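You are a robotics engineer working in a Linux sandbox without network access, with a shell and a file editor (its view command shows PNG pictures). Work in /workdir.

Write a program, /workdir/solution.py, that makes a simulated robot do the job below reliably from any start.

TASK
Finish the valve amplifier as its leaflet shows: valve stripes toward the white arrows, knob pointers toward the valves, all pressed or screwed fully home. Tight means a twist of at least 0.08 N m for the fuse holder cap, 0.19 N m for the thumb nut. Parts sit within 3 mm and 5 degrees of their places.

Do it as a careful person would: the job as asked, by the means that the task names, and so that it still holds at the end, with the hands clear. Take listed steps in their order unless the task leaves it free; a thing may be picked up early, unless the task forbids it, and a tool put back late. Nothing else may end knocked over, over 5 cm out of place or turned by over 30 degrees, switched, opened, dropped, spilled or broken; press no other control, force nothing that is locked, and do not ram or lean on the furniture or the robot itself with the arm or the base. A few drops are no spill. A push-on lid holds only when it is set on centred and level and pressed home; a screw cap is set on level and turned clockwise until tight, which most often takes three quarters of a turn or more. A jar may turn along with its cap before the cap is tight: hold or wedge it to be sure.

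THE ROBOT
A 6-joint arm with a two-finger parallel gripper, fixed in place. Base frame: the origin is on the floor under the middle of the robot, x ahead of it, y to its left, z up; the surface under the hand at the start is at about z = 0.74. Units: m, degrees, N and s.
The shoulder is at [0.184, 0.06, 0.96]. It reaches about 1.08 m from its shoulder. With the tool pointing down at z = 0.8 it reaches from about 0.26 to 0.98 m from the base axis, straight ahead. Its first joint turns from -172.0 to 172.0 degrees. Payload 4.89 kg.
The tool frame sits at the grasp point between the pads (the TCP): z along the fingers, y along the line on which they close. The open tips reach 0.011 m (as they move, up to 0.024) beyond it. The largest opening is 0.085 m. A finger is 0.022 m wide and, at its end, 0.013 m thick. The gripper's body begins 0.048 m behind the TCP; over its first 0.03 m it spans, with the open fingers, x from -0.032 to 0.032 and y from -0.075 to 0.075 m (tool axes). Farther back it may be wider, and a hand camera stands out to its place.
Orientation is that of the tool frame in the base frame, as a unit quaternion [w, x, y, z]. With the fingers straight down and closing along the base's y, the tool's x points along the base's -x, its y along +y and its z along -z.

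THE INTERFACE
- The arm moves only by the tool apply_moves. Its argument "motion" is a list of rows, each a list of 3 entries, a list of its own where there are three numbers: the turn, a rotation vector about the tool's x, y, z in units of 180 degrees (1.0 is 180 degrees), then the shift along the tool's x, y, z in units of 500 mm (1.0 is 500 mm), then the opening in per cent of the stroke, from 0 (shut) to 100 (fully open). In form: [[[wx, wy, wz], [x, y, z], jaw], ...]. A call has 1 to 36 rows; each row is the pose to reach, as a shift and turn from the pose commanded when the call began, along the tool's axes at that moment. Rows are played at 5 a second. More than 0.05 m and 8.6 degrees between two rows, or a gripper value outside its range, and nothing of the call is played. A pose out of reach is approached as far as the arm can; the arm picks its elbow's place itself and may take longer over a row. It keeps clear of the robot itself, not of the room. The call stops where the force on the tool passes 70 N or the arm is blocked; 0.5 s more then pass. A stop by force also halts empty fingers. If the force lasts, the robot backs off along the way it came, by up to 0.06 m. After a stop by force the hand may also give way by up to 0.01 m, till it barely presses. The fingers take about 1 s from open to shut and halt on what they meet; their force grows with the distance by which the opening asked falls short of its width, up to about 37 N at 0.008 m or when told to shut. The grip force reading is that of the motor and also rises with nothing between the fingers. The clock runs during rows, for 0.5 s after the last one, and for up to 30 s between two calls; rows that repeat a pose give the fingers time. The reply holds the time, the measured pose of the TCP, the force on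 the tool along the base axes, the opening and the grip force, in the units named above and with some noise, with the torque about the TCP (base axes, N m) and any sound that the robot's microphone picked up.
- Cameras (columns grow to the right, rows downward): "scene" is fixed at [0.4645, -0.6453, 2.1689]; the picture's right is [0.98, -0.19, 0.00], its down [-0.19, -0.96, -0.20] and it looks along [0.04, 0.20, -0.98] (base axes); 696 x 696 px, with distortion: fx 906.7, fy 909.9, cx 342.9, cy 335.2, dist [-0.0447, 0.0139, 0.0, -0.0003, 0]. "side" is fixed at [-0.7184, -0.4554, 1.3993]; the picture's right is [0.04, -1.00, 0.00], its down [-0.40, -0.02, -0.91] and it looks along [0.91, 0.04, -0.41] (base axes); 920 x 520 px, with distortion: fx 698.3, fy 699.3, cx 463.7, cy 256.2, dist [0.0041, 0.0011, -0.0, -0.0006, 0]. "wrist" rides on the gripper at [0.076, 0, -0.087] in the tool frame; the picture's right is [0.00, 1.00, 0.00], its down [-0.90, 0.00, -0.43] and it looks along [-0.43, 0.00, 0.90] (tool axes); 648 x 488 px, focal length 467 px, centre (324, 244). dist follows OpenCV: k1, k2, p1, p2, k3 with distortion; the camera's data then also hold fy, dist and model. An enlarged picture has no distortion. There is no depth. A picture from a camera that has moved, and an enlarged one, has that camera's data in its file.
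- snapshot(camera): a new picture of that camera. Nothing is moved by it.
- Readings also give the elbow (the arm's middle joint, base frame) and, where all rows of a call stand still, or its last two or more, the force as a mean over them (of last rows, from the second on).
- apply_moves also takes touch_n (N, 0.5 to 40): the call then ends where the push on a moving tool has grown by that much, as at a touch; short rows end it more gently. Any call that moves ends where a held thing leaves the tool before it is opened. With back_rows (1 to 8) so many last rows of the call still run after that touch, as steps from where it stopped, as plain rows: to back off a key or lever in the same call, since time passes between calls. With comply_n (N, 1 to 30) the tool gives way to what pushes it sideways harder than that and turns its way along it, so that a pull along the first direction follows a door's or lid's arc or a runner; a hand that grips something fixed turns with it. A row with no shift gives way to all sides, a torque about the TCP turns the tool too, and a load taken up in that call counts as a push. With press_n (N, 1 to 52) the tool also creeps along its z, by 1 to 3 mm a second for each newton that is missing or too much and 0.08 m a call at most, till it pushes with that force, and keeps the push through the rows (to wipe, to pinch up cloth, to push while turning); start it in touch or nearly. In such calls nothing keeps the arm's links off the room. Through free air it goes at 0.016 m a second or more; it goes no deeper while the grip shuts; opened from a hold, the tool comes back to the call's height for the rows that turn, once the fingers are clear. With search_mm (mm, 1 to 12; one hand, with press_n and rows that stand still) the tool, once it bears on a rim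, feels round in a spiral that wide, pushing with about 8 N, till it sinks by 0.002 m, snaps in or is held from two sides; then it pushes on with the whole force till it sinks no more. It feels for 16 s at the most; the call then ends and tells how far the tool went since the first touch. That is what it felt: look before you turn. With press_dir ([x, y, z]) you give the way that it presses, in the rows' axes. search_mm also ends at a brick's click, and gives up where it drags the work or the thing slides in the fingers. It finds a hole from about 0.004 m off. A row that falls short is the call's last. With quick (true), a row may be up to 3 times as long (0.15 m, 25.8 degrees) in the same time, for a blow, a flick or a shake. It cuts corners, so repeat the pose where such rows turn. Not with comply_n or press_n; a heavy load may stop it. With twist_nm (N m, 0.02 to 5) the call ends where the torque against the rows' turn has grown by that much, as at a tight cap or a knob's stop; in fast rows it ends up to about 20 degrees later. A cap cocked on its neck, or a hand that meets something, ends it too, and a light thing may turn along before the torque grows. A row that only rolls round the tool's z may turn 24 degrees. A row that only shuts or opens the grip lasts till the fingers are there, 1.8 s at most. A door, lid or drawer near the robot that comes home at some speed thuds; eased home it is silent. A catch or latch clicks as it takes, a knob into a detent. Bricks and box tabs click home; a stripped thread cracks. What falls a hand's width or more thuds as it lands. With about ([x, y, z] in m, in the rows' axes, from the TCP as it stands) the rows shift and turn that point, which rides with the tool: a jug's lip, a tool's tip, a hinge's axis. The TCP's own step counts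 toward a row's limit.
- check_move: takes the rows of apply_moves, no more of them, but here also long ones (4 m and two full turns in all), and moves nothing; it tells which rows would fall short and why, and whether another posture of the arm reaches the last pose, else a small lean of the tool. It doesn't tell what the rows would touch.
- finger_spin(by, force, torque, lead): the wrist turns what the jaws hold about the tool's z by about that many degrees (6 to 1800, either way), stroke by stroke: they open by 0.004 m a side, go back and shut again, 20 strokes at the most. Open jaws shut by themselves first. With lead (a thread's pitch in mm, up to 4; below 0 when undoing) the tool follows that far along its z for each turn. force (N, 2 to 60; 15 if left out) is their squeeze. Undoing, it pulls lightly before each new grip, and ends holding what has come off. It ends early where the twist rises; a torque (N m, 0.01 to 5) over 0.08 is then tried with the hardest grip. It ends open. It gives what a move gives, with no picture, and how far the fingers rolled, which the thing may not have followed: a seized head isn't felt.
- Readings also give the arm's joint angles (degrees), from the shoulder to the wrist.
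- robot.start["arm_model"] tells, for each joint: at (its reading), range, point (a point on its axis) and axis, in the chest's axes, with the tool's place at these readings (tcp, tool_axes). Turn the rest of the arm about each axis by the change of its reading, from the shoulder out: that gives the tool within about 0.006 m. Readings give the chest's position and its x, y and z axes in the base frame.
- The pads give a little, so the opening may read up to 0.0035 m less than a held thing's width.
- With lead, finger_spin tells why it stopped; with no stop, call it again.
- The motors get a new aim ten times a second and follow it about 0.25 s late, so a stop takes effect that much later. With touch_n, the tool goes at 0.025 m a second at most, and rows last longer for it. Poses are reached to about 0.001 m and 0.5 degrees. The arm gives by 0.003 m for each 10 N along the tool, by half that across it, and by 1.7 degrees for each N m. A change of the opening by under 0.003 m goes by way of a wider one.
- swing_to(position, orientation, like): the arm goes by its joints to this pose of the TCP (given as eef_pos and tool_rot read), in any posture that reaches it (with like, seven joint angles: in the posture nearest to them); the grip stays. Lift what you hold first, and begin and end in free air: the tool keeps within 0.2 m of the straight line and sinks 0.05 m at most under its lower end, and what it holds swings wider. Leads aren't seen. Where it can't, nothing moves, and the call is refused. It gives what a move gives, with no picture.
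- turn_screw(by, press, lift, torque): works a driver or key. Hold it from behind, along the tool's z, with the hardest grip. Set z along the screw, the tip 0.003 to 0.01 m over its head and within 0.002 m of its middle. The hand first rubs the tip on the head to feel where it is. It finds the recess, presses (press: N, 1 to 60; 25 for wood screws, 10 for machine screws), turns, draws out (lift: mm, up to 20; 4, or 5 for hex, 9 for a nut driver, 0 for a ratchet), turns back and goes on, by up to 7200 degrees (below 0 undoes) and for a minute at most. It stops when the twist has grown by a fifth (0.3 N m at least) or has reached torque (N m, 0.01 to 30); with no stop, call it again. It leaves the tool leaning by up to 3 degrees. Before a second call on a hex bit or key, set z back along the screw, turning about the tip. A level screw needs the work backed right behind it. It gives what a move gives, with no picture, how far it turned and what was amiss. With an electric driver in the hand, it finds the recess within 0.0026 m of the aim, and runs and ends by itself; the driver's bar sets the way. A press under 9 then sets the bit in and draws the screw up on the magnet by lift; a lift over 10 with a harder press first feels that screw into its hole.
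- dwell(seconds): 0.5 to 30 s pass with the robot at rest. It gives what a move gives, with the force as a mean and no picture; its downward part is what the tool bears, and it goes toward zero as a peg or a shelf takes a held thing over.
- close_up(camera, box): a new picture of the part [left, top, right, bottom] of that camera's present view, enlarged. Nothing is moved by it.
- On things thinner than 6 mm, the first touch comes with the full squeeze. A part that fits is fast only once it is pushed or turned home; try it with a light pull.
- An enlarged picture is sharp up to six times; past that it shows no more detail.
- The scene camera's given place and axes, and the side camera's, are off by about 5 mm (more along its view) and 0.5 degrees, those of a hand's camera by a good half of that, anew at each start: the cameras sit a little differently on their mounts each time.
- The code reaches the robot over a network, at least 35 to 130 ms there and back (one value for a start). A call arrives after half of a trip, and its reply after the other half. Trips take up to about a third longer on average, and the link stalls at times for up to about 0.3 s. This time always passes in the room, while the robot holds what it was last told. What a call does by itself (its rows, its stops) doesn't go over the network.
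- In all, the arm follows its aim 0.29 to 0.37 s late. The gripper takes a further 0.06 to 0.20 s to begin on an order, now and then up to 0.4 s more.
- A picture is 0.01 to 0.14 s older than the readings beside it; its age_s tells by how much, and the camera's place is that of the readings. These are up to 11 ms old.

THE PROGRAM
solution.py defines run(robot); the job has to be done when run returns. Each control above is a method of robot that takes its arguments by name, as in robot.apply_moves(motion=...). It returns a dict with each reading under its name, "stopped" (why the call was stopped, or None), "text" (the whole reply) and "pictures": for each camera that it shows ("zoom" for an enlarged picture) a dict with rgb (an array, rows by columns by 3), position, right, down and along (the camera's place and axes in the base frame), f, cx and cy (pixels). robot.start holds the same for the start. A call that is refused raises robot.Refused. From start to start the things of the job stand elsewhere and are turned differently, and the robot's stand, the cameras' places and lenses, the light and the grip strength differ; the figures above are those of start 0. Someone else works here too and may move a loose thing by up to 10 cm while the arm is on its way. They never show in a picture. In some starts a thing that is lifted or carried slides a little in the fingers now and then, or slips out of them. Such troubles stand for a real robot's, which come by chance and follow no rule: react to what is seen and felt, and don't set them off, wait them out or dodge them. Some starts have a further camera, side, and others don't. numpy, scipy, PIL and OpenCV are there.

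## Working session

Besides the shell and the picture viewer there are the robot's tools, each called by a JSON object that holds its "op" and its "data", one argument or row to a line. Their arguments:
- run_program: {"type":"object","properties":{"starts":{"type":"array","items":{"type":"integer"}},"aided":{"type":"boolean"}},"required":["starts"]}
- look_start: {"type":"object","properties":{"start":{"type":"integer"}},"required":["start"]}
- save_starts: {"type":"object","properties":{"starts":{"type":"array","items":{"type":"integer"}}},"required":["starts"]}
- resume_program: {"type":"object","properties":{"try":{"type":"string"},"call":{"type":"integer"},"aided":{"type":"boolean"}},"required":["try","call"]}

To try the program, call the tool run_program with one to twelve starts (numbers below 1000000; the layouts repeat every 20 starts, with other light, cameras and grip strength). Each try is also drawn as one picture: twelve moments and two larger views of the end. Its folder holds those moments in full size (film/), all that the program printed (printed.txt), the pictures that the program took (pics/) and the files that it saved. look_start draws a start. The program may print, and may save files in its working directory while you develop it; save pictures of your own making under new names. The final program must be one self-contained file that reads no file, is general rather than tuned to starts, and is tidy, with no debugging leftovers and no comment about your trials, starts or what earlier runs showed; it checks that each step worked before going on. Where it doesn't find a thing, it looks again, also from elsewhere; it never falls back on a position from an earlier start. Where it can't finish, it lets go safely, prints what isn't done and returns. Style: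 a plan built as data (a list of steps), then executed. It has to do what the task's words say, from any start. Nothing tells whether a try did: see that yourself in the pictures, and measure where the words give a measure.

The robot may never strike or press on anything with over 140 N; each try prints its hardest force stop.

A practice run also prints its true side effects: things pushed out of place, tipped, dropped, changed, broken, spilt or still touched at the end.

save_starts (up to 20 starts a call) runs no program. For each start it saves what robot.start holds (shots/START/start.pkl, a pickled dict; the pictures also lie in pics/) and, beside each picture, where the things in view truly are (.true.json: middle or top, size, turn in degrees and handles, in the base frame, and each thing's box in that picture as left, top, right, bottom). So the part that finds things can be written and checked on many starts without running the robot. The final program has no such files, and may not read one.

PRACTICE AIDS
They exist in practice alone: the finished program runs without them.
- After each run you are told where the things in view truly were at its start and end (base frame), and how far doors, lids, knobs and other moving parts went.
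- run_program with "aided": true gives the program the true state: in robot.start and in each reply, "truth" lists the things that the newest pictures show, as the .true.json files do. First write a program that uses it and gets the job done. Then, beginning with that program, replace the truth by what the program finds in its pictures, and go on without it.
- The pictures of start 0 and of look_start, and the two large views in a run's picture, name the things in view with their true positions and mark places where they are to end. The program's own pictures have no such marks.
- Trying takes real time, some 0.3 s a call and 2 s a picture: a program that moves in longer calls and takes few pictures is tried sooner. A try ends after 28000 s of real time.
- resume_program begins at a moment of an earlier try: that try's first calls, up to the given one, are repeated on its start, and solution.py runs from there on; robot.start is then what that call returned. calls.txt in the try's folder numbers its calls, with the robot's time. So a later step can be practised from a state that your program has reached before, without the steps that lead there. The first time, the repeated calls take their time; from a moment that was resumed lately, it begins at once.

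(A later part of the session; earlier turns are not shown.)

```bash
cd /workdir; cat src/g_job.py
```

```text
# ---------------------------------------------------------------- handling the parts

class Grip:
    """How a kind of part is held and sent home.

    tips, width: the finger tips' height over the part's base, and the part's width there.
    seat: the base's height over the table when the part is home, or on the start of its thread.
    lead: how much higher it meets its fitting; below: how far it reaches down from its base.
    give: how far short of home a light touch may leave it once it has found its way in.
    push: the force in newtons under which it snaps home, if it does.
    mark: the direction that its stripe or pointer has to take, from the chassis' back.
    """

    def __init__(self, tips, width, seat, lead, below=0.0, give=3.5, push=None, mark=None):
        self.width, self.seat, self.lead, self.below = width, seat, lead, below
        self.give, self.push, self.mark = give, push, mark
        self.height = tips + tip_length(width)
        self.opening = min(width + 12.0, STROKE)


class Thread:
    """How far a part sinks until it is tight, the turn per row of a stroke, and the twist in N m that counts as tight."""

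    def __init__(self, depth, step, twist):
        self.depth, self.step, self.twist = depth, step, twist


KNOB_GRIP = Grip(9, 24, 65.5, 10.5, give=10.4, push=12, mark=0)
GRIPS = {SHORT_VALVE: Grip(28, 28, 76.5, 13, below=13, give=9.8, push=19, mark=180),
         TALL_VALVE: Grip(46, 32, 76.5, 13, below=13, give=9.8, push=19, mark=180),
         RECTIFIER: Grip(44, 42, 76.5, 13, below=13, give=9.8, push=19, mark=180),
         CAN: Grip(50, 38, 62, 79, give=7.0, push=10), RED_KNOB: KNOB_GRIP, BLACK_KNOB: KNOB_GRIP,
         JEWEL: Grip(6, 20, 62, 12, give=6.0, push=19), FUSE: Grip(19, 6, 65, 16),
         CAP: Grip(11, 22, 75, 22), NUT: Grip(3, 25.5, 195.5, 8), GUARD: Grip(2.5, 54, 175, 17, give=10.0)}
THREADS = {CAP: Thread(3.1, 4.0, 0.08), NUT: Thread(6.2, 8.0, 0.19)}
PITCH = 1.0
KNOBS = (RED_KNOB, BLACK_KNOB)
VALVES = (SHORT_VALVE, TALL_VALVE, RECTIFIER)
LEAST_ROOM, ENOUGH_ROOM, AMPLE_ROOM = 2.0, 5.0, 9.0
HOVER = 35.0
LIGHT_TOUCH, SEATED_TWIST = 4.0, 0.11
MARK_TOLERANCE = 4.0


def focus_height(kind):
    """The height over a part's base at which its telling edges are."""
    return 10.0 if kind in VALVES else kind.height if kind in (CAN, FUSE) else kind.height / 2


def read_mark(view, kind, base, axes=np.eye(3)):
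    return pointer(view, base, axes) if kind in KNOBS else stripe(view, kind, base, axes)


class Fitter:
    """Takes parts from the bench and fits them.

    `held` is the part in the hand, in the hand's upright axes; `source` is the place, heading and lean at which to put it back.
    `blocked` lists places and headings at which the hand met something unforeseen.
    """

    def __init__(self, robot):
        self.arm = Arm(robot)
        self.bench = Bench(self.arm)
        self.held = self.source = None
        self.blocked = []

    # ------------------------------------------------------------ choosing headings

    def room(self, kind, base, headings):
        """The room that the hand has at each heading, with a part of this kind at that place."""
        grip = GRIPS[kind]
        tcp, columns = base + UP * grip.height, self.bench.columns(base)
        room = np.array([clearance(columns, tcp, heading, grip.width, grip.opening) if self.arm.allows(tcp, heading) else -99.0
                         for heading in headings])
        for place, heading in self.blocked:
            if apart(place, base) < 10:
                room -= 20.0 * (abs(wrap(np.array(headings) - heading)) < 18)
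        return room

    def seat(self, kind, spot):
        return self.bench.chassis.world(*spot, GRIPS[kind].seat)

    def sight(self, kind, base, headings):
        """Whether the hand camera sees a part at that place from just above it, at each heading."""
        columns = self.bench.columns(base)
        return np.array([in_sight(columns, base + UP * (kind.height + HOVER), heading, base + UP * kind.height / 2)
                         for heading in headings])

    def best_heading(self, kind, base):
        headings = self.bench.back + np.arange(-180.0, 180.0, 5.0)
        room = self.room(kind, base, headings)
        best = np.argmax(np.minimum(room, AMPLE_ROOM) + 3 * self.sight(kind, base, headings) - 0.01 * abs(headings - self.bench.back))
        return room[best], headings[best]

    def way_to_take(self, part, spot):
        """The room that is left, and the heading at which to take a part so that it can also be fitted."""
        kind, grip = part.kind, GRIPS[part.kind]
        if grip.mark is None:
            return self.best_heading(kind, part.base)
        turns = np.arange(-165.0, 180.0, 30.0) if kind in KNOBS else np.arange(-70.0, 71.0, 5.0)
        headings = part.mark - grip.mark + turns
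        room = np.minimum(self.room(kind, part.base, headings), self.room(kind, self.seat(kind, spot), self.bench.back + turns))
        if kind in KNOBS:
            best = np.argmax(np.minimum(room, AMPLE_ROOM) + 3 * self.sight(kind, part.base, headings) - 0.01 * abs(turns))
        else:
            best = np.argmax(np.minimum(room, ENOUGH_ROOM) - 0.08 * abs(turns))
        return room[best], headings[best]

    def free_stroke(self, kind, base):
        """The widest clockwise stroke that the hand can sweep at a place: its first heading and its angle."""
        headings = self.bench.back + np.arange(180.0, -181.0, -2.5)
        runs, count = ndimage.label(self.room(kind, base, headings) > 3.0)
        if not count:
            raise Trouble('there is no room to turn the %s' % kind.name)
        widest = headings[runs == 1 + np.argmax(np.bincount(runs)[1:])]
        return widest[0], widest[0] - widest[-1]

    # ------------------------------------------------------------ taking and putting down

    def inspect(self, part, reach):
        """Looks closely at a part that stands under the hand."""
        kind = part.kind
        view = self.arm.look_at(part.base + UP * focus_height(kind), max(kind.radius, 10) + 12 + reach)
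        score, base = pinpoint(view, kind, part.base, reach)
        NOTE('inspect', kind.name, score, base - part.base, part=Part(kind, base))
        if score < kind.faint:
            raise Trouble('the %s is not where it was seen' % kind.name)
        part.base = base
        if GRIPS[kind].mark is not None:
            strength, mark = read_mark(view, kind, base)
            NOTE('mark', strength, mark, part.mark)
            if strength > 2 * FAINT_MARK:
                part.mark = mark
            elif part.mark is None:
                raise Trouble('the mark on the %s does not show' % kind.name)

    def take(self, kind, spot):
        arm, bench = self.arm, self.bench
        parts = [part for part in bench.parts if part.kind is kind]
        if not parts:
            raise Trouble('no %s was found' % kind.name)
        part = max(parts, key=lambda p: self.best_heading(kind, p.base)[0]) if kind in LOOSE_STOCK else parts[0]
        part.sure, arm.jaw = False, GRIPS[kind].opening
        if kind in LOOSE_STOCK:
            bench.go(at_height(part.base, bench.table + bench.level), self.best_heading(kind, part.base)[1], ease=False)
            self.inspect(part, 6.0)
        elif kind in VALVES:
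            heading = max(part.mark + 180 + np.array([35.0, -35.0]), key=lambda h: abs(wrap(h - bench.rack.yaw)))
            bench.go(at_height(part.base, bench.table + 165), heading, ease=False)
            self.inspect(part, 3.0)
        room, heading = self.way_to_take(part, spot)
        NOTE('way', room, wrap(heading - bench.back))
        if room < LEAST_ROOM and kind in KNOBS:
            headings = part.mark + np.arange(15.0, 360.0, 30.0)
            self.grasp(part, headings[np.argmax(self.room(kind, part.base, headings))])
            base = self.roomy_spots()[0]
            part = self.put_down(base, self.best_heading(kind, base)[1])
            self.inspect(part, 4.0)
            room, heading = self.way_to_take(part, spot)
            NOTE('way', room, wrap(heading - bench.back))
        if room < 0:
            raise Trouble('there is no room to take the %s' % kind.name)
        self.grasp(part, heading)

    def approach(self, place, heading):
        """Goes to a place, straight if the hand is over it already."""
        if apart(self.arm.aim, place) < 5 and abs(wrap(heading - self.arm.heading)) < 5:
            self.arm.move(place, heading, step=10.0)
        else:
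            self.bench.go(place, heading)

    def close_on(self, kind, tcp, heading, lean=0.0):
        """Lowers the open fingers round a part and shuts them."""
        arm, grip = self.arm, GRIPS[kind]
        arm.settle(at_height(tcp, arm.aim[2]), heading, lean)
        if arm.feel(tcp, 6.0) > 3.0:
            self.blocked.append((tcp, heading))
            raise Trouble('the fingers met something beside the %s' % kind.name)
        arm.settle(tcp, heading, lean)
        arm.set_jaw(0.0, rows=2)
        if not -4.0 < arm.width - grip.width < 3.0:
            raise Trouble('the fingers missed the %s' % kind.name)

    def hold(self, part):
        """Notes that the fingers have shut on a part."""
        axes, grip = self.arm.upright, GRIPS[part.kind]
        mark = None if part.mark is None else part.mark - bearing(axes[:, 0])
        self.held = Part(part.kind, (part.base - self.arm.place) @ axes * [1, 0, 1], mark)
        self.bench.level = max(SAFE_LEVEL, POST_TOP + 20 + grip.height + grip.below)

    def grasp(self, part, heading):
        arm, bench, kind, grip = self.arm, self.bench, part.kind, GRIPS[part.kind]
        arm.jaw = grip.opening
        bench.go(part.base + UP * (kind.height + HOVER), heading)
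        self.inspect(part, 3.0)
        self.close_on(kind, part.base + UP * grip.height, heading)
        self.hold(part)
        self.source = (part.base, heading, 0.0)
        bench.parts.remove(part)
        if kind in LOOSE_STOCK:
            bench.vacated.append(part.base)
        self.measure_hold(kind, (3.0, 0.0), (0.0, 0.0))
        arm.move(arm.aim + UP * (grip.below + 20), step=6.0, ease=False)

    def measure_hold(self, kind, reach, doubt):
        """Finds from a picture how the part sits in the fingers: across them, along them and, if that matters, turned."""
        arm, held, axes = self.arm, self.held, self.arm.upright
        base = arm.place + axes @ held.base
        view = arm.look_at(base + UP * focus_height(kind), max(kind.radius, 10) + 14 + 0.4 * reach[1])
        score, shift = edge_fit(view, *contour(view, kind, base, axes), axes.T[[0, 2]], reach, doubt)
        if held.mark is not None:
            score, further = edge_fit(view, *contour(view, kind, base + shift, axes), axes.T, 1.5)
            shift = shift + further
        NOTE('hold', kind.name, score, held.base, shift @ axes, part=Part(kind, base + shift))
        if score < kind.faint:
            raise Trouble('the %s does not sit straight in the fingers' % kind.name)
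        held.base = held.base + shift @ axes
        if held.mark is not None:
            strength, mark = read_mark(view, kind, base + shift, axes)
            NOTE('mark', strength, wrap(mark), wrap(held.mark))
            if strength > FAINT_MARK and abs(wrap(mark - held.mark)) < 40:
                held.mark = mark

    def holding(self):
        arm = self.arm
        return self.held is not None and not arm.slipped and arm.width > max(GRIPS[self.held.kind].width - 8.0, 1.5)

    def follow_slide(self):
        """Finds how far the held part has slid on the way."""
        kind = self.held.kind
        if not self.holding():
            raise Trouble('the %s slipped out of the fingers' % kind.name)
        if kind is GUARD:
            self.measure_guard()
        else:
            self.measure_hold(BARE_FUSE if kind is FUSE else kind, (4.0, min(kind.height, 22.0)), (0.03, 0.008))

    def tcp_for(self, base, heading):
        return base - rot_z(heading) @ self.held.base

    def lower(self, home, give):
        """Lowers the held part until it is within `give` of the tool's place `home`, feeling for the way in.

        Gives that place as it was felt, or None if the part did not go in.
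        """
        arm = self.arm
        arm.heard = ''
        for _ in range(2):
            left = arm.feel(home, LIGHT_TOUCH, 2.0 if self.held.kind is CAN else 1.0, beyond=4.0)
            NOTE('lowered', self.held.kind.name, left, arm.heard)
            if left < give or 'snap' in arm.heard:
                return home
            arm.search(8.0)
            NOTE('searched', arm.place - home, arm.heard)
            home = at_height(arm.place, home[2])
            if arm.place[2] - home[2] < give or 'snap' in arm.heard:
                return home
        return None

    def let_go(self, lean=0.0):
        """Opens the fingers and lifts them off the part."""
        arm, kind = self.arm, self.held.kind
        clear = kind.height + self.held.base[2] + tip_length(GRIPS[kind].width) + 12
        self.held, self.bench.level = None, SAFE_LEVEL
        arm.set_jaw(GRIPS[kind].opening, rows=2)
        arm.move(arm.aim + UP * clear, lean=lean, step=10.0)

    def roomy_spots(self):
        """Spots among and between the places where parts have stood, the roomiest first."""
        bench = self.bench
        known = np.array([part.base for part in bench.parts if part.kind in LOOSE_STOCK] + bench.vacated)
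        spots = np.unique(((known[:, None] + known) / 2).reshape(-1, 3), axis=0)
        columns = bench.columns(np.zeros(3))
        gaps = np.linalg.norm(spots[:, None, :2] - columns[:, :2], axis=2) - columns[:, 2] - 0.7 * (columns[:, 3] - bench.table).clip(0, 100)
        return spots[np.argsort(-gaps.min(1))]

    def put_down(self, base, heading, lean=0.0):
        """Sets the held part on the table or into a seat of the rack."""
        arm, bench, held = self.arm, self.bench, self.held
        tcp, sure = self.tcp_for(base, heading), held.sure
        bench.go(tcp + UP * 40, heading, lean)
        arm.settle(tcp + UP * 40, heading, lean)
        if held.kind in RACK_STOCK and base[2] > bench.table + 2:
            sure = self.lower(tcp, 7.0) is not None and sure
        else:
            arm.feel(tcp, LIGHT_TOUCH, step=2.0, beyond=12.0)
        self.let_go(lean)
        part = Part(held.kind, base, None if held.mark is None else held.mark + heading, sure)
        if held.kind is GUARD:
            bench.guard = Frame(base, part.mark)
        else:
            bench.parts.append(part)
        return part

    # ------------------------------------------------------------ fitting

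    def fit_heading(self, spot):
        kind, grip = self.held.kind, GRIPS[self.held.kind]
        if kind is GUARD:
            headings = self.bench.chassis.yaw - self.held.mark + np.array([0.0, 180.0])
            return min(headings, key=lambda h: abs(self.arm.wrist_turn(self.seat(kind, spot), h)))
        if kind in THREADS:
            return self.free_stroke(kind, self.seat(kind, spot) - UP * THREADS[kind].depth)[0]
        if grip.mark is None:
            return self.best_heading(kind, self.seat(kind, spot))[1]
        return self.bench.back + grip.mark - self.held.mark

    def set_on(self, spot):
        """Carries the held part to its fitting and lowers it into it. Gives the tool's place with the part home."""
        arm, bench, kind, grip = self.arm, self.bench, self.held.kind, GRIPS[self.held.kind]
        seat, heading = self.seat(kind, spot), self.fit_heading(spot)
        if kind is not GUARD:
            bench.go(at_height(seat, bench.table + bench.level), bench.back if kind is NUT else heading, ease=False)
            bench.check_chassis()
        bench.go(self.tcp_for(seat, heading) + UP * (grip.lead + 24), heading)
        self.follow_slide()
        heading = self.fit_heading(spot)
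        home = self.tcp_for(seat, heading)
        NOTE('room', self.room(kind, seat, [heading]), wrap(heading - bench.back))
        arm.move(home + UP * (grip.lead + 4), heading, step=4.0)
        arm.settle(home + UP * (grip.lead + 4), heading)
        home = self.lower(home, grip.give)
        if home is None:
            raise Trouble('the %s did not go in' % kind.name)
        return home

    def leave(self, base):
        """Leaves the held part on the chassis."""
        self.bench.fitted.append(Part(self.held.kind, self.bench.chassis.local(base)))
        self.let_go()

    def examine(self, kind, base):
        """How far a part stands above the place where it should be, and by how much its mark is off."""
        arm, bench, grip = self.arm, self.bench, GRIPS[kind]
        if kind in VALVES:
            bench.face(base, bench.back, -12, 320)
        view = arm.look_at(base + UP * focus_height(kind), max(kind.radius, 10) + 18)
        reach, doubt = ((2.5, 3.0), (0.0, 0.0)) if kind is FUSE else ((2.5 if grip.push else 1.0, 14.0), (0.0, 0.005))
        score, shift = edge_fit(view, *contour(view, kind, base, np.eye(3)), np.array([arm.upright[:, 1], UP]), reach, doubt)
        strength, mark = (0.0, 0.0) if grip.mark is None else read_mark(view, kind, base + shift)
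        NOTE('gap', kind.name, score, shift, strength, None if grip.mark is None else wrap(mark - bench.back - grip.mark), part=Part(kind, base + shift))
        if score < kind.faint:
            return np.inf, 0.0
        return shift[2], wrap(mark - bench.back - grip.mark) if strength > FAINT_MARK else 0.0

    def press(self, kind, base, heading):
        """Presses on a part's top with the shut fingers."""
        arm = self.arm
        top = base + UP * (kind.height + tip_length(0.0))
        self.approach(top + UP * 25, heading)
        arm.set_jaw(0.0)
        arm.feel(top, GRIPS[kind].push + 8, 1.0, beyond=12.0)
        arm.move(top + UP * 20, step=5.0)
        arm.set_jaw(GRIPS[kind].opening)

    def take_off(self, base, heading):
        """Takes the part that was fitted last back into the hand."""
        arm, part = self.arm, self.bench.fitted[-1]
        kind, grip = part.kind, GRIPS[part.kind]
        arm.jaw = grip.opening
        self.approach(base + UP * (kind.height + HOVER), heading)
        self.close_on(kind, base + UP * grip.height, heading)
        self.bench.fitted.pop()
        self.hold(Part(kind, base, None if grip.mark is None else self.bench.back + grip.mark))
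        arm.feel(arm.aim + UP * (grip.lead + 10), 30.0, 1.0, way=UP)
        self.follow_slide()

    def push_on(self, kind, spot):
        arm, grip, seat = self.arm, GRIPS[kind], self.seat(kind, spot)
        self.take(kind, spot)
        home = self.set_on(spot)
        heading = arm.heading
        if grip.push is not None and 'snap' not in arm.heard:
            arm.feel(home, grip.push, 1.0, beyond=0.33 * grip.push + 5)
            NOTE('pushed', kind.name, arm.place - home, arm.heard)
        arm.move(at_height(home, arm.place[2]), ease=False)
        self.leave(seat)
        gap, twist = self.examine(kind, seat)
        for _ in range(2):
            if grip.push is not None and 'snap' not in arm.heard and gap < np.inf:
                self.press(kind, seat, heading)
                gap, twist = self.examine(kind, seat)
        home = 'snap' in arm.heard or gap < (1.5 if grip.push else 4.0)
        if not home or abs(twist) > MARK_TOLERANCE or FORCE(kind):
            self.take_off(seat, heading)
            raise Trouble('the %s did not sit right' % kind.name)

    def regrip(self, kind, place, heading):
        arm = self.arm
        arm.set_jaw(GRIPS[kind].width + 8)
        arm.move(place, heading, ease=False)
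        arm.settle(place, heading)
        arm.set_jaw(0.0)
        if abs(arm.width - GRIPS[kind].width) > 3.0:
            raise Trouble('the %s is not on its thread' % kind.name)

    def tighten(self, thread, sweep):
        """Turns on in small steps and stops under load. Tells whether the wrist felt the twist that counts as tight."""
        twists = []
        while len(twists) < min(sweep, 100.0) / 2.0 and max(twists, default=0.0) < thread.twist + 0.07:
            self.arm.turn(2.0, 2.0)
            twists.append(self.arm.twist)
        NOTE('tighten', (100 * np.array(twists)).astype(int))
        return twists[-1] >= thread.twist + 0.07 or np.mean(sorted(twists)[-5:]) > thread.twist + 0.03

    def screw_on(self, kind, spot):
        arm, bench, grip, thread = self.arm, self.bench, GRIPS[kind], THREADS[kind]
        tight = self.seat(kind, spot) - UP * thread.depth
        self.take(kind, spot)
        first, sweep = self.free_stroke(kind, tight)
        NOTE('stroke', wrap(first - bench.back), sweep)
        self.set_on(spot)
        self.held.base = -UP * grip.height
        turned, seated = 0.0, False
        while True:
            roll = arm.roll
            if seated and self.tighten(thread, sweep):
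                break
            left = max(thread.depth - PITCH * turned / 360, 0.0)
            seated = not seated and not arm.turn(sweep, thread.step, min(PITCH * sweep / 360, left), twist_nm=SEATED_TWIST)
            turned += arm.roll - roll
            if turned > 360 * (thread.depth / PITCH + 3):
                raise Trouble('the %s does not get tight' % kind.name)
            self.regrip(kind, tight + UP * (grip.height + max(thread.depth - PITCH * turned / 360, 0.0)), first)
        NOTE('seated', kind.name, turned, arm.heard)
        self.leave(tight)
        if self.examine(kind, tight)[0] > 2.0 and turned < 300 * thread.depth / PITCH:
            raise Trouble('the %s is tight but not home' % kind.name)

    def measure_guard(self):
        hand, view = Frame(self.arm.place, bearing(self.arm.upright[:, 0])), self.arm.look()
        guard = Frame(hand.world(*self.held.base) - UP * 4, hand.yaw + self.held.mark)
        _, shift = edge_fit(view, *(guard.world(*edges.T) for edges in GUARD_EDGES), hand.axes.T[[0, 2]], (4.0, 7.0))
        score, guard = fit_frame(view, Frame(guard.origin + shift, guard.yaw), *GUARD_EDGES, reach=2.5)
        NOTE('hold guard', score, hand.local(guard.origin), wrap(guard.yaw - hand.yaw))
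        if score < 0.45:
            raise Trouble('the guard does not sit straight in the fingers')
        self.held = Part(GUARD, hand.local(guard.origin), wrap(guard.yaw - hand.yaw))

    def take_guard(self):
        arm, bench, grip = self.arm, self.bench, GRIPS[GUARD]
        if bench.guard is None:
            raise Trouble('the guard was not found')
        middle = bench.guard.origin
        across = min(bench.guard.yaw + np.array([90.0, -90.0]), key=lambda h: abs(arm.wrist_turn(middle, h)))
        _, guard = find_guard(bench.see(middle + UP * GUARD_TOP, across, 5, 400), bench.guard, 120, range(-40, 41, 4))
        guard = Frame(guard.origin, min((guard.yaw, guard.yaw + 180), key=lambda h: abs(arm.wrist_turn(middle, h))))
        arm.jaw = grip.opening
        bench.go(guard.world(0, 0, grip.height + 40), guard.yaw)
        score, guard = fit_frame(arm.look(), guard, *GUARD_EDGES)
        NOTE('guard', score)
        if score < 0.5:
            raise Trouble('the guard is not where it was seen')
        self.close_on(GUARD, guard.world(0, 0, grip.height), guard.yaw)
        self.hold(Part(GUARD, guard.origin, guard.yaw))
        self.source, bench.guard = (guard.origin, guard.yaw, 0.0), None
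        arm.move(arm.aim + UP * 30, step=5.0, ease=False)

    def lay_on(self, kind, spot):
        bench, seat = self.bench, Frame(self.seat(kind, spot), self.bench.chassis.yaw)
        bench.check_chassis()
        self.take_guard()
        self.set_on(spot)
        self.leave(seat.origin)
        score, guard = fit_frame(bench.see(seat.origin, bench.back, 15, 330), seat, *GUARD_EDGES)
        NOTE('guard on', score, seat.local(guard.origin), wrap(guard.yaw - seat.yaw))
        if score < 0.45 or apart(guard.origin, seat.origin) > 2.5:
            raise Trouble('the guard does not lie on its posts')
```

```bash
cd /workdir; cat src/h_rescue.py src/i_plan.py; cat dev/dbg.py dev/x_plain.py dev/x_rescue.py /tmp/chance.py dev/lg.sh
```

```text
# ---------------------------------------------------------------- after a trouble

LEANS = (-42.0, -35.0, -20.0, 0.0, 20.0, 40.0, 55.0, 62.0)
WRIST_RADIUS = 62
RESCUE_ROUNDS = 6


class Hold:
    """A way to take a fallen part and to turn it by leaning the hand.

    tcp, heading, lean: the hand's pose as it shuts; release: its lean as it lets go.
    foot: where the part then meets the table, seen from the TCP along the heading.
    upright: whether the part then stands; otherwise it lies, to be taken once more.
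    """

    def __init__(self, worth, tcp, heading, lean, release, foot, upright):
        self.worth, self.tcp, self.heading, self.lean = worth, tcp, heading, lean
        self.release, self.foot, self.upright = release, foot, upright


def holds(stray, relief, heading, lean):
    """The best ways to take a fallen part at one heading and lean, one for each attitude it can be turned to."""
    kind, grip, axes = stray.kind, GRIPS[stray.kind], pointing_down(heading, lean)
    cloud, tip = hand_cloud(grip.width, grip.opening), tip_length(grip.width)
    waist = stray.base + np.outer(SHAPES[kind].waist, stray.axis)
    line = stray.base + np.outer(np.linspace(0, kind.height, 15), stray.axis)
    outline = np.vstack([line + side * kind.radius * np.cross(stray.axis, axes[:, 1]) for side in (-1, 0, 1)])

    tcps = (waist[2::4, None] + np.outer(np.arange(-9, 10, 3), direction(heading))).reshape(-1, 3) - (tip - 12) * axes[:, 2]
    hand = underside(cloud @ axes.T)
    tcps[:, 2] += np.maximum(relief.lift(tcps[:, None] + hand, 2) + 1.5, 0)
    x, _, z = np.moveaxis((waist - tcps[:, None]) @ axes, -1, 0)
    pinched = ((abs(x) < 10) & (z < tip - 1) & (z > tip - 30)).sum(1)
    x, _, z = np.moveaxis((outline - tcps[:, None]) @ axes, -1, 0)
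    low, high, _, under = hand_slabs(grip.width, grip.opening)[4:].T[..., None, None]
    free = (pinched >= 5) & ~((x > low - 2) & (x < high + 2) & (-z > under - 2)).any((0, 2))
    if not free.any():
        return
    tcps = tcps[free]
    worth = np.minimum(pinched[free], 14) + 4 * (relief.lift(tcps[:, None] + hand, 6) < -1)
    worth = worth - 0.15 * np.linalg.norm(tcps + (tip - 10) * axes[:, 2] - line.mean(0), axis=1)

    slant = np.degrees(np.arctan2(-stray.axis @ direction(heading), stray.axis[2]))
    for goal in (0.0, 90.0, -90.0):
        release = lean + wrap(slant - goal)
        if LEANS[0] <= release <= LEANS[-1]:
            turned = (outline - tcps[:, None]) @ axes @ pointing_down(0.0, release).T
            bottom = turned[..., 2].min(1)
            floor = np.minimum(bottom, (cloud @ pointing_down(0.0, release)[2]).min() - 1.0)
            total = worth - 1.5 * (bottom - floor) - 0.03 * (abs(lean) + abs(release)) + 16 * (goal == 0)
            i = np.argmax(total)
            yield Hold(total[i], tcps[i], heading, lean, release, np.array([turned[i, :, 0].mean(), 0.0, floor[i]]), goal == 0)


class Rescuer(Fitter):
    """A fitter that can also clear its hand after a trouble, and stand fallen parts up again."""

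    def clear_hand(self):
        """Puts back what the hand holds, lifts the hand clear and opens it."""
        arm, bench = self.arm, self.bench
        arm.resume()
        if self.holding():
            arm.move(arm.aim + UP * 30, lean=arm.lean, step=5.0)
            self.put_down(*self.source)
        else:
            self.held, bench.level = None, SAFE_LEVEL
            arm.set_jaw(min(max(arm.width + 8.0, arm.jaw), STROKE))
        self.withdraw()

    def withdraw(self):
        arm, bench = self.arm, self.bench
        clear = at_height(arm.aim, max(arm.aim[2], bench.table + bench.level + 30))
        bench.go(arm.within_reach(clear, pointing_down(arm.heading)), arm.heading, ease=False)
        arm.set_jaw(STROKE)

    def recover(self, kind):
        self.clear_hand()
        self.bench.find_again(kind)

    def reaches(self, relief, tcp, heading, lean):
        """Whether the arm can take a leaning pose with its wrist clear of everything."""
        arm, axes = self.arm, pointing_down(heading, lean)
        joints = arm.wrist_joints(tcp, axes)
        chain = np.vstack([tcp - 180 * axes[:, 2], joints, (joints[1:] + joints[:-1]) / 2])
        return (abs(arm.wrist_turn(tcp, heading)) < WRIST_LIMIT - 20 and relief.lift(chain, WRIST_RADIUS) < -WRIST_RADIUS
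                and all(apart(arm.within_reach(tcp + UP * rise, axes), tcp) < 1 for rise in (0, 60)))

    def free_seats(self):
        seats = self.bench.rack.world(np.array(RACK_SEATS), 0, RACK_TOP)
        return [seat for seat in seats if all(apart(seat, part.base) > 20 for part in self.bench.parts)]

    def landing(self, kind, hold, relief, spots):
        """The place, heading and lean at which to set a part down, or None. A part that is laid down needs room to be taken again."""
        grip, racked = GRIPS[kind], kind in VALVES and hold.upright
        cloud = hand_cloud(grip.width, grip.opening)
        leans = [hold.release] + ([] if hold.upright else [LEANS[1], LEANS[-2]])
        hands = [underside(cloud @ pointing_down(0.0, lean).T) for lean in leans]
        headings = sorted(self.bench.back + np.arange(-180.0, 180.0, 15.0), key=lambda h: abs(wrap(h - hold.heading)))
        for margin in (12, 4):
            for spot in self.free_seats() if racked else spots:
                for heading in headings:
                    tcp = spot - rot_z(heading) @ hold.foot
                    if all(relief.lift(tcp + hand @ rot_z(heading).T, margin) < max(spot[2] - tcp[2] - hand[:, 2].min(), 0) + 0.1
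                           and self.reaches(relief, tcp, heading, lean) for hand, lean in zip(hands, leans)):
                        return spot, heading, hold.release
        return None

    def plan_shift(self, stray):
        """The best way to take a fallen part, and where to set it down."""
        relief, spots = self.bench.relief(), self.roomy_spots()[:15]
        headings = bearing(stray.axis) + np.arange(0.0, 360.0, 15.0 if abs(stray.axis[2]) > 0.975 else 180.0)
        options = [hold for heading in headings for lean in LEANS for hold in holds(stray, relief, heading, lean)
                   if self.reaches(relief, hold.tcp, heading, lean)]
        for hold in options:
            hold.worth -= 20 * sum(apart(place, hold.tcp) < 20 and abs(wrap(heading - hold.heading)) < 18 for place, heading in self.blocked)
        for hold in sorted(options, key=lambda hold: -hold.worth)[:20]:
            landing = self.landing(stray.kind, hold, relief, spots)
            if landing:
                return hold, landing
        raise Trouble('there is no room to take the fallen %s' % stray.kind.name)

    def shift(self, stray):
        """Takes a fallen part and sets it down in the open: upright if one turn of the hand does that, else lying."""
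        arm, bench, kind = self.arm, self.bench, stray.kind
        hold, landing = self.plan_shift(stray)
        NOTE('shift', vars(hold), bench.chassis.local(landing[0]), wrap(landing[1] - bench.back))
        arm.jaw = GRIPS[kind].opening
        bench.go(hold.tcp + UP * 60, hold.heading, hold.lean)
        self.close_on(kind, hold.tcp, hold.heading, hold.lean)
        self.held, self.source = Part(kind, hold.foot, sure=False), landing
        hang = max(np.linalg.norm(stray.base + stray.axis * height - hold.tcp) for height in (0, kind.height))
        bench.level = max(SAFE_LEVEL, POST_TOP + 35 + hang)
        arm.move(arm.aim + UP * 40, lean=hold.lean, step=5.0, ease=False)
        self.put_down(*landing)
        self.withdraw()

    def turn_in_rack(self, part):
        """Turns a valve in its seat until its stripe points along the rack, so that it can be taken and fitted."""
        turn = wrap(self.bench.rack.yaw + 180 - part.mark)
        if abs(turn) > 35:
            headings = self.bench.rack.yaw + np.arange(0.0, 360.0, 10.0)
            room = np.minimum(self.room(part.kind, part.base, headings), self.room(part.kind, part.base, headings + turn))
            heading = headings[np.argmax(np.minimum(room, AMPLE_ROOM) + 3 * self.sight(part.kind, part.base, headings))]
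            self.grasp(part, heading)
            self.put_down(part.base, heading + turn)

    def make_ready(self, kind):
        """Sees to it that all parts of a kind stand upright on the table or in the rack."""
        bench = self.bench
        for _ in range(RESCUE_ROUNDS):
            if kind not in SHAPES or sum(part.kind is kind and part.sure for part in bench.parts) >= bench.stock(kind):
                return
            stray = bench.find_stray(kind)
            if stray is None:
                return
            stands = self.free_seats() if kind in VALVES else [at_height(stray.base + stray.axis * kind.height / 2, bench.table)]
            stand = min(stands, key=lambda place: apart(place, stray.base))
            if stray.axis[2] < 0.97 or np.linalg.norm(stand - stray.base) > 5:
                self.shift(stray)
            elif kind in VALVES:
                bench.parts.append(Part(kind, at_height(stray.base, stand[2]), stray.mark))
                self.turn_in_rack(bench.parts[-1])
            else:
                bench.parts.append(Part(kind, stand))


# ---------------------------------------------------------------- the plan

ATTEMPTS = 6
# The leaflet's steps as (action, part, place on the chassis, name of the place).
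PLAN = [
    (Fitter.push_on, SHORT_VALVE, SOCKETS[0], 'socket 1'),
    (Fitter.push_on, SHORT_VALVE, SOCKETS[1], 'socket 2'),
    (Fitter.push_on, TALL_VALVE, SOCKETS[2], 'socket 3'),
    (Fitter.push_on, TALL_VALVE, SOCKETS[3], 'socket 4'),
    (Fitter.push_on, RECTIFIER, SOCKETS[4], 'socket 5'),
    (Fitter.push_on, CAN, SOCKETS[0], 'valve 1'),
    (Fitter.push_on, CAN, SOCKETS[1], 'valve 2'),
    (Fitter.push_on, RED_KNOB, SHAFTS[0], 'shaft 1'),
    (Fitter.push_on, BLACK_KNOB, SHAFTS[1], 'shaft 2'),
    (Fitter.push_on, BLACK_KNOB, SHAFTS[2], 'shaft 3'),
    (Fitter.push_on, RED_KNOB, SHAFTS[3], 'shaft 4'),
    (Fitter.push_on, JEWEL, LAMP, 'the lamp'),
    (Fitter.push_on, FUSE, HOLDER, 'the fuse holder'),
    (Fitter.screw_on, CAP, HOLDER, 'the fuse holder'),
    (Fitter.lay_on, GUARD, (0.0, 0.0), 'the posts'),
    (Fitter.screw_on, NUT, POSTS[0], 'the left post'),
    (Fitter.screw_on, NUT, POSTS[1], 'the right post'),
]


def carry_out(fitter, action, kind, spot):
    """Does one step. After a trouble it clears the hand, looks again and has another go."""
    fitted = len(fitter.bench.fitted)
    for attempt in range(ATTEMPTS):
        NOTE('==', kind.name, attempt)
        try:
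            if attempt:
                fitter.recover(kind)
            fitter.make_ready(kind)
            return action(fitter, kind, spot)
        except Trouble as trouble:
            print('%s: %s' % (kind.name, trouble))
            NOTE('!!', trouble)
            if len(fitter.bench.fitted) > fitted:
                break
    raise Trouble('the %s could not be fitted' % kind.name)


def run(robot):
    fitter, steps = Rescuer(robot), list(PLAN)
    try:
        fitter.bench.survey()
        while steps:
            carry_out(fitter, *steps[0][:3])
            steps.pop(0)
    except Exception as trouble:
        print('Stopped: %s' % trouble)
        NOTE(traceback.format_exc())
    try:
        fitter.clear_hand()
    except Exception as trouble:
        print('The hand may not be clear: %s' % trouble)
    for _, kind, _, place in steps:
        print('Not done: the %s on %s' % (kind.name, place))
    if not steps:
        print('The amplifier is finished.')


import pickle, time, inspect as _inspect, traceback
np.set_printoptions(precision=1, suppress=True, linewidth=200)
_log = open('log.txt', 'w')
_G = {'n': 0, 'truth': None, 'bench': None}
def LOG(*a): print(*a, file=_log, flush=True)
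def _fmt(v): return '%.2f' % v if isinstance(v, (float, np.floating)) else v
def _who(depth=2): return '<'.join(f.function for f in _inspect.stack(0)[depth:depth + 4] if f.function not in ('run', '<module>', '<listcomp>', '<lambda>', 'play', '_read', '_look'))
def NOTE(*a, part=None):
    extra = []
    if part is not None and _G['truth']:
        near = [t for t in _G['truth'] if 'chassis' not in t['name'] and np.hypot(*(np.array(t['centre'][:2]) * 1000 - part.base[:2])) < 15 and t['name'].split()[-1] == part.kind.name.split()[-1]]
        for t in near[:1]:
            extra = ['| truth', np.array(t['centre'][:2]) * 1000 - _G['arm'].bias[:2] - part.base[:2], 'top %.1f' % (1000 * t['foot_top_z'][1] - part.base[2] - part.kind.height), 'yaw', t['yaw'], 'tilt', t['tilt']]
    LOG('  *', *[_fmt(v) for v in a], *extra)
_SKIP = ('clock','eef_pos','tool_rot','contact_force','wrist_torque','gripper_width','grip_force','joint angles','elbow','chest position','chest axes','mean force',"joints allow a turn about the tool's z of",'truth')
def SAY(a, tag):
    r = a.reply; extra = [l[:130] for l in r['text'].split('\n') if l.split(':')[0] not in _SKIP]
    b = _G['bench']; ch = b.chassis if b is not None else None
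    p = ch.local(a.place) if ch is not None else a.place
    LOG(tag, 't', r['clock'], p, 'h %.1f' % wrap(bearing(a.axes[:, 1]) - 90 - (ch.yaw + 90 if ch is not None else 0)), 'F', a.force, 'Tz', r['wrist_torque'][2], 'w %.1f' % a.width, r['grip_force'], extra or '')
_read0, _look0, _bench0 = Arm.read, Arm.look, Bench.__init__
def _read(self, reply):
    new = reply is not getattr(self, 'reply', None)
    _read0(self, reply); _G['arm'] = self
    if new and not _G.get('quiet'): SAY(self, _who())
class _Spy:
    def __init__(self, robot): self._r = robot
    def __getattr__(self, name):
        f = getattr(self._r, name)
        if name not in ('snapshot', 'close_up'): return f
        def g(**kw):
            r = f(**kw); _G['truth'] = r.get('truth'); return r
        return g
def _look(self, box=None):
    if not isinstance(self.robot, _Spy): self.robot = _Spy(self.robot)
    view = _look0(self, box); tag = _who()
    p = {k: v for k, v in view.picture.items() if k != 'rgb'}
    b = _G['bench']; ch = b.chassis
    _meta = open('meta%02d.pks' % (_G['n'] // 50), 'ab')
    pickle.dump(dict(p, png=cv2.imencode('.png', view.rgb)[1], tag=tag, tool=self.place.copy(), axes=self.axes.copy(), mount=self.mount.copy(), bias=self.bias.copy(), width=self.width, clock=self.reply['clock'], truth=_G['truth'], chassis=None if ch is None else (ch.origin, ch.yaw)), _meta); _meta.close()
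    LOG('  # picture', _G['n'], tag); _G['n'] += 1
    return view
def _bench(self, arm): _bench0(self, arm); _G['bench'] = self
Arm.read, Arm.look, Bench.__init__ = _read, _look, _bench

def FORCE(kind): return False
_run = run
def run(robot):
    try: _run(robot)
    except Exception as e: LOG(traceback.format_exc()); print('failed', repr(e))

def FORCE(kind): return False
def let_fall(f, kind, spot, share):
    arm, bench = f.arm, f.bench
    seat, heading = f.seat(kind, spot), (f.fit_heading(spot) if kind not in THREADS else bench.back)
    level = bench.table + bench.level
    stops = arm.climb(arm.aim, arm.heading, 0.0, level) + [(at_height(seat, level), heading, 0.0), (f.tcp_for(seat, heading) + UP * (GRIPS[kind].lead + 24), heading, 0.0)]
    poses = arm.route(stops, ease=False)
    k = max(int(share * len(poses)), 1)
    poses = poses[:k + 1] + poses[min(k, len(poses) - 1):][:1] * 3
    rows = [[list(Rotation.from_matrix(arm.aim_axes.T @ axes).as_rotvec() / np.pi), list(arm.aim_axes.T @ (place - arm.aim) / 500.0),
             0.0 if j < k - 1 else min(100.0, 100 * (GRIPS[kind].width + 10) / STROKE)] for j, (place, axes) in enumerate(poses)]
    arm.read(arm.robot.apply_moves(motion=rows[:36])); arm.resume(); arm.jaw = GRIPS[kind].width + 10; arm.slipped = True
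    LOG('DROP', kind.name, 'at', bench.chassis.local(arm.place), k)
    raise Trouble('forced drop')
_set_on = Fitter.set_on
def set_on(self, spot):
    if _G['drops'] > 0:
        _G['drops'] -= 1
        let_fall(self, self.held.kind, spot, _G['rng'].random())
    return _set_on(self, spot)
Fitter.set_on = set_on
_locate = Bench.locate
def locate(self, kind, around):
    match, part = _locate(self, kind, around)
    for t in _G['truth'] or ():
        c = 1000 * np.array(t['centre'])
        if apart(c, around) < 70 and 'chassis' not in t['name']: LOG('    truth', t['name'], self.chassis.local(c), 'tilt', t['tilt'], '| middle', self.chassis.local(part.base + part.axis * kind.height / 2))
    return match, part
Bench.locate = locate
def run(robot):
    rng = _G['rng'] = np.random.default_rng(int(1e4 * abs(robot.start['eef_pos'][0] + robot.start['eef_pos'][1])) + 11)
    f = Rescuer(robot); f.bench.survey(); out = []
    for action, kind, spot, _ in PLAN:
        if kind not in CHANCE: continue
        _G['drops'] = n = int(CHANCE[kind]) + int(rng.random() < CHANCE[kind] % 1)
        try:
            carry_out(f, action, kind, spot)
            if n: out.append('%s x%d ok' % (kind.name, n))
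        except Exception as e:
            LOG(traceback.format_exc()); out.append('%s x%d FAILED' % (kind.name, n - _G['drops']))
            try: f.clear_hand()
            except Exception: LOG(traceback.format_exc())
            if kind is GUARD: break
    f.clear_hand(); print(out); LOG('RESULT', out)
_run = run
def run(robot):
    try: _run(robot)
    except Exception as e: LOG(traceback.format_exc()); print('failed', repr(e))
ATTEMPTS = 4
CHANCE = {SHORT_VALVE: 0, TALL_VALVE: 0, RECTIFIER: 0, CAN: 0.15, RED_KNOB: 0.1, BLACK_KNOB: 0.1, JEWEL: 0.15, FUSE: 0, CAP: 0.25, GUARD: 0, NUT: 1.0}
#!/bin/bash
# lg.sh run from to : compact log
sed -n "$2,$3p" /workdir/runs/$1/log.txt | grep -v "# picture.*\(changes\|see\)\|^travel<go<\(face\|changes\)" | sed 's/ Tz [-0-9.]*//; s/  */ /g; s/<[a-z_]*<[a-z_]* t / /; s/ t [0-9.]* / /' | cut -c1-${4:-170}
```

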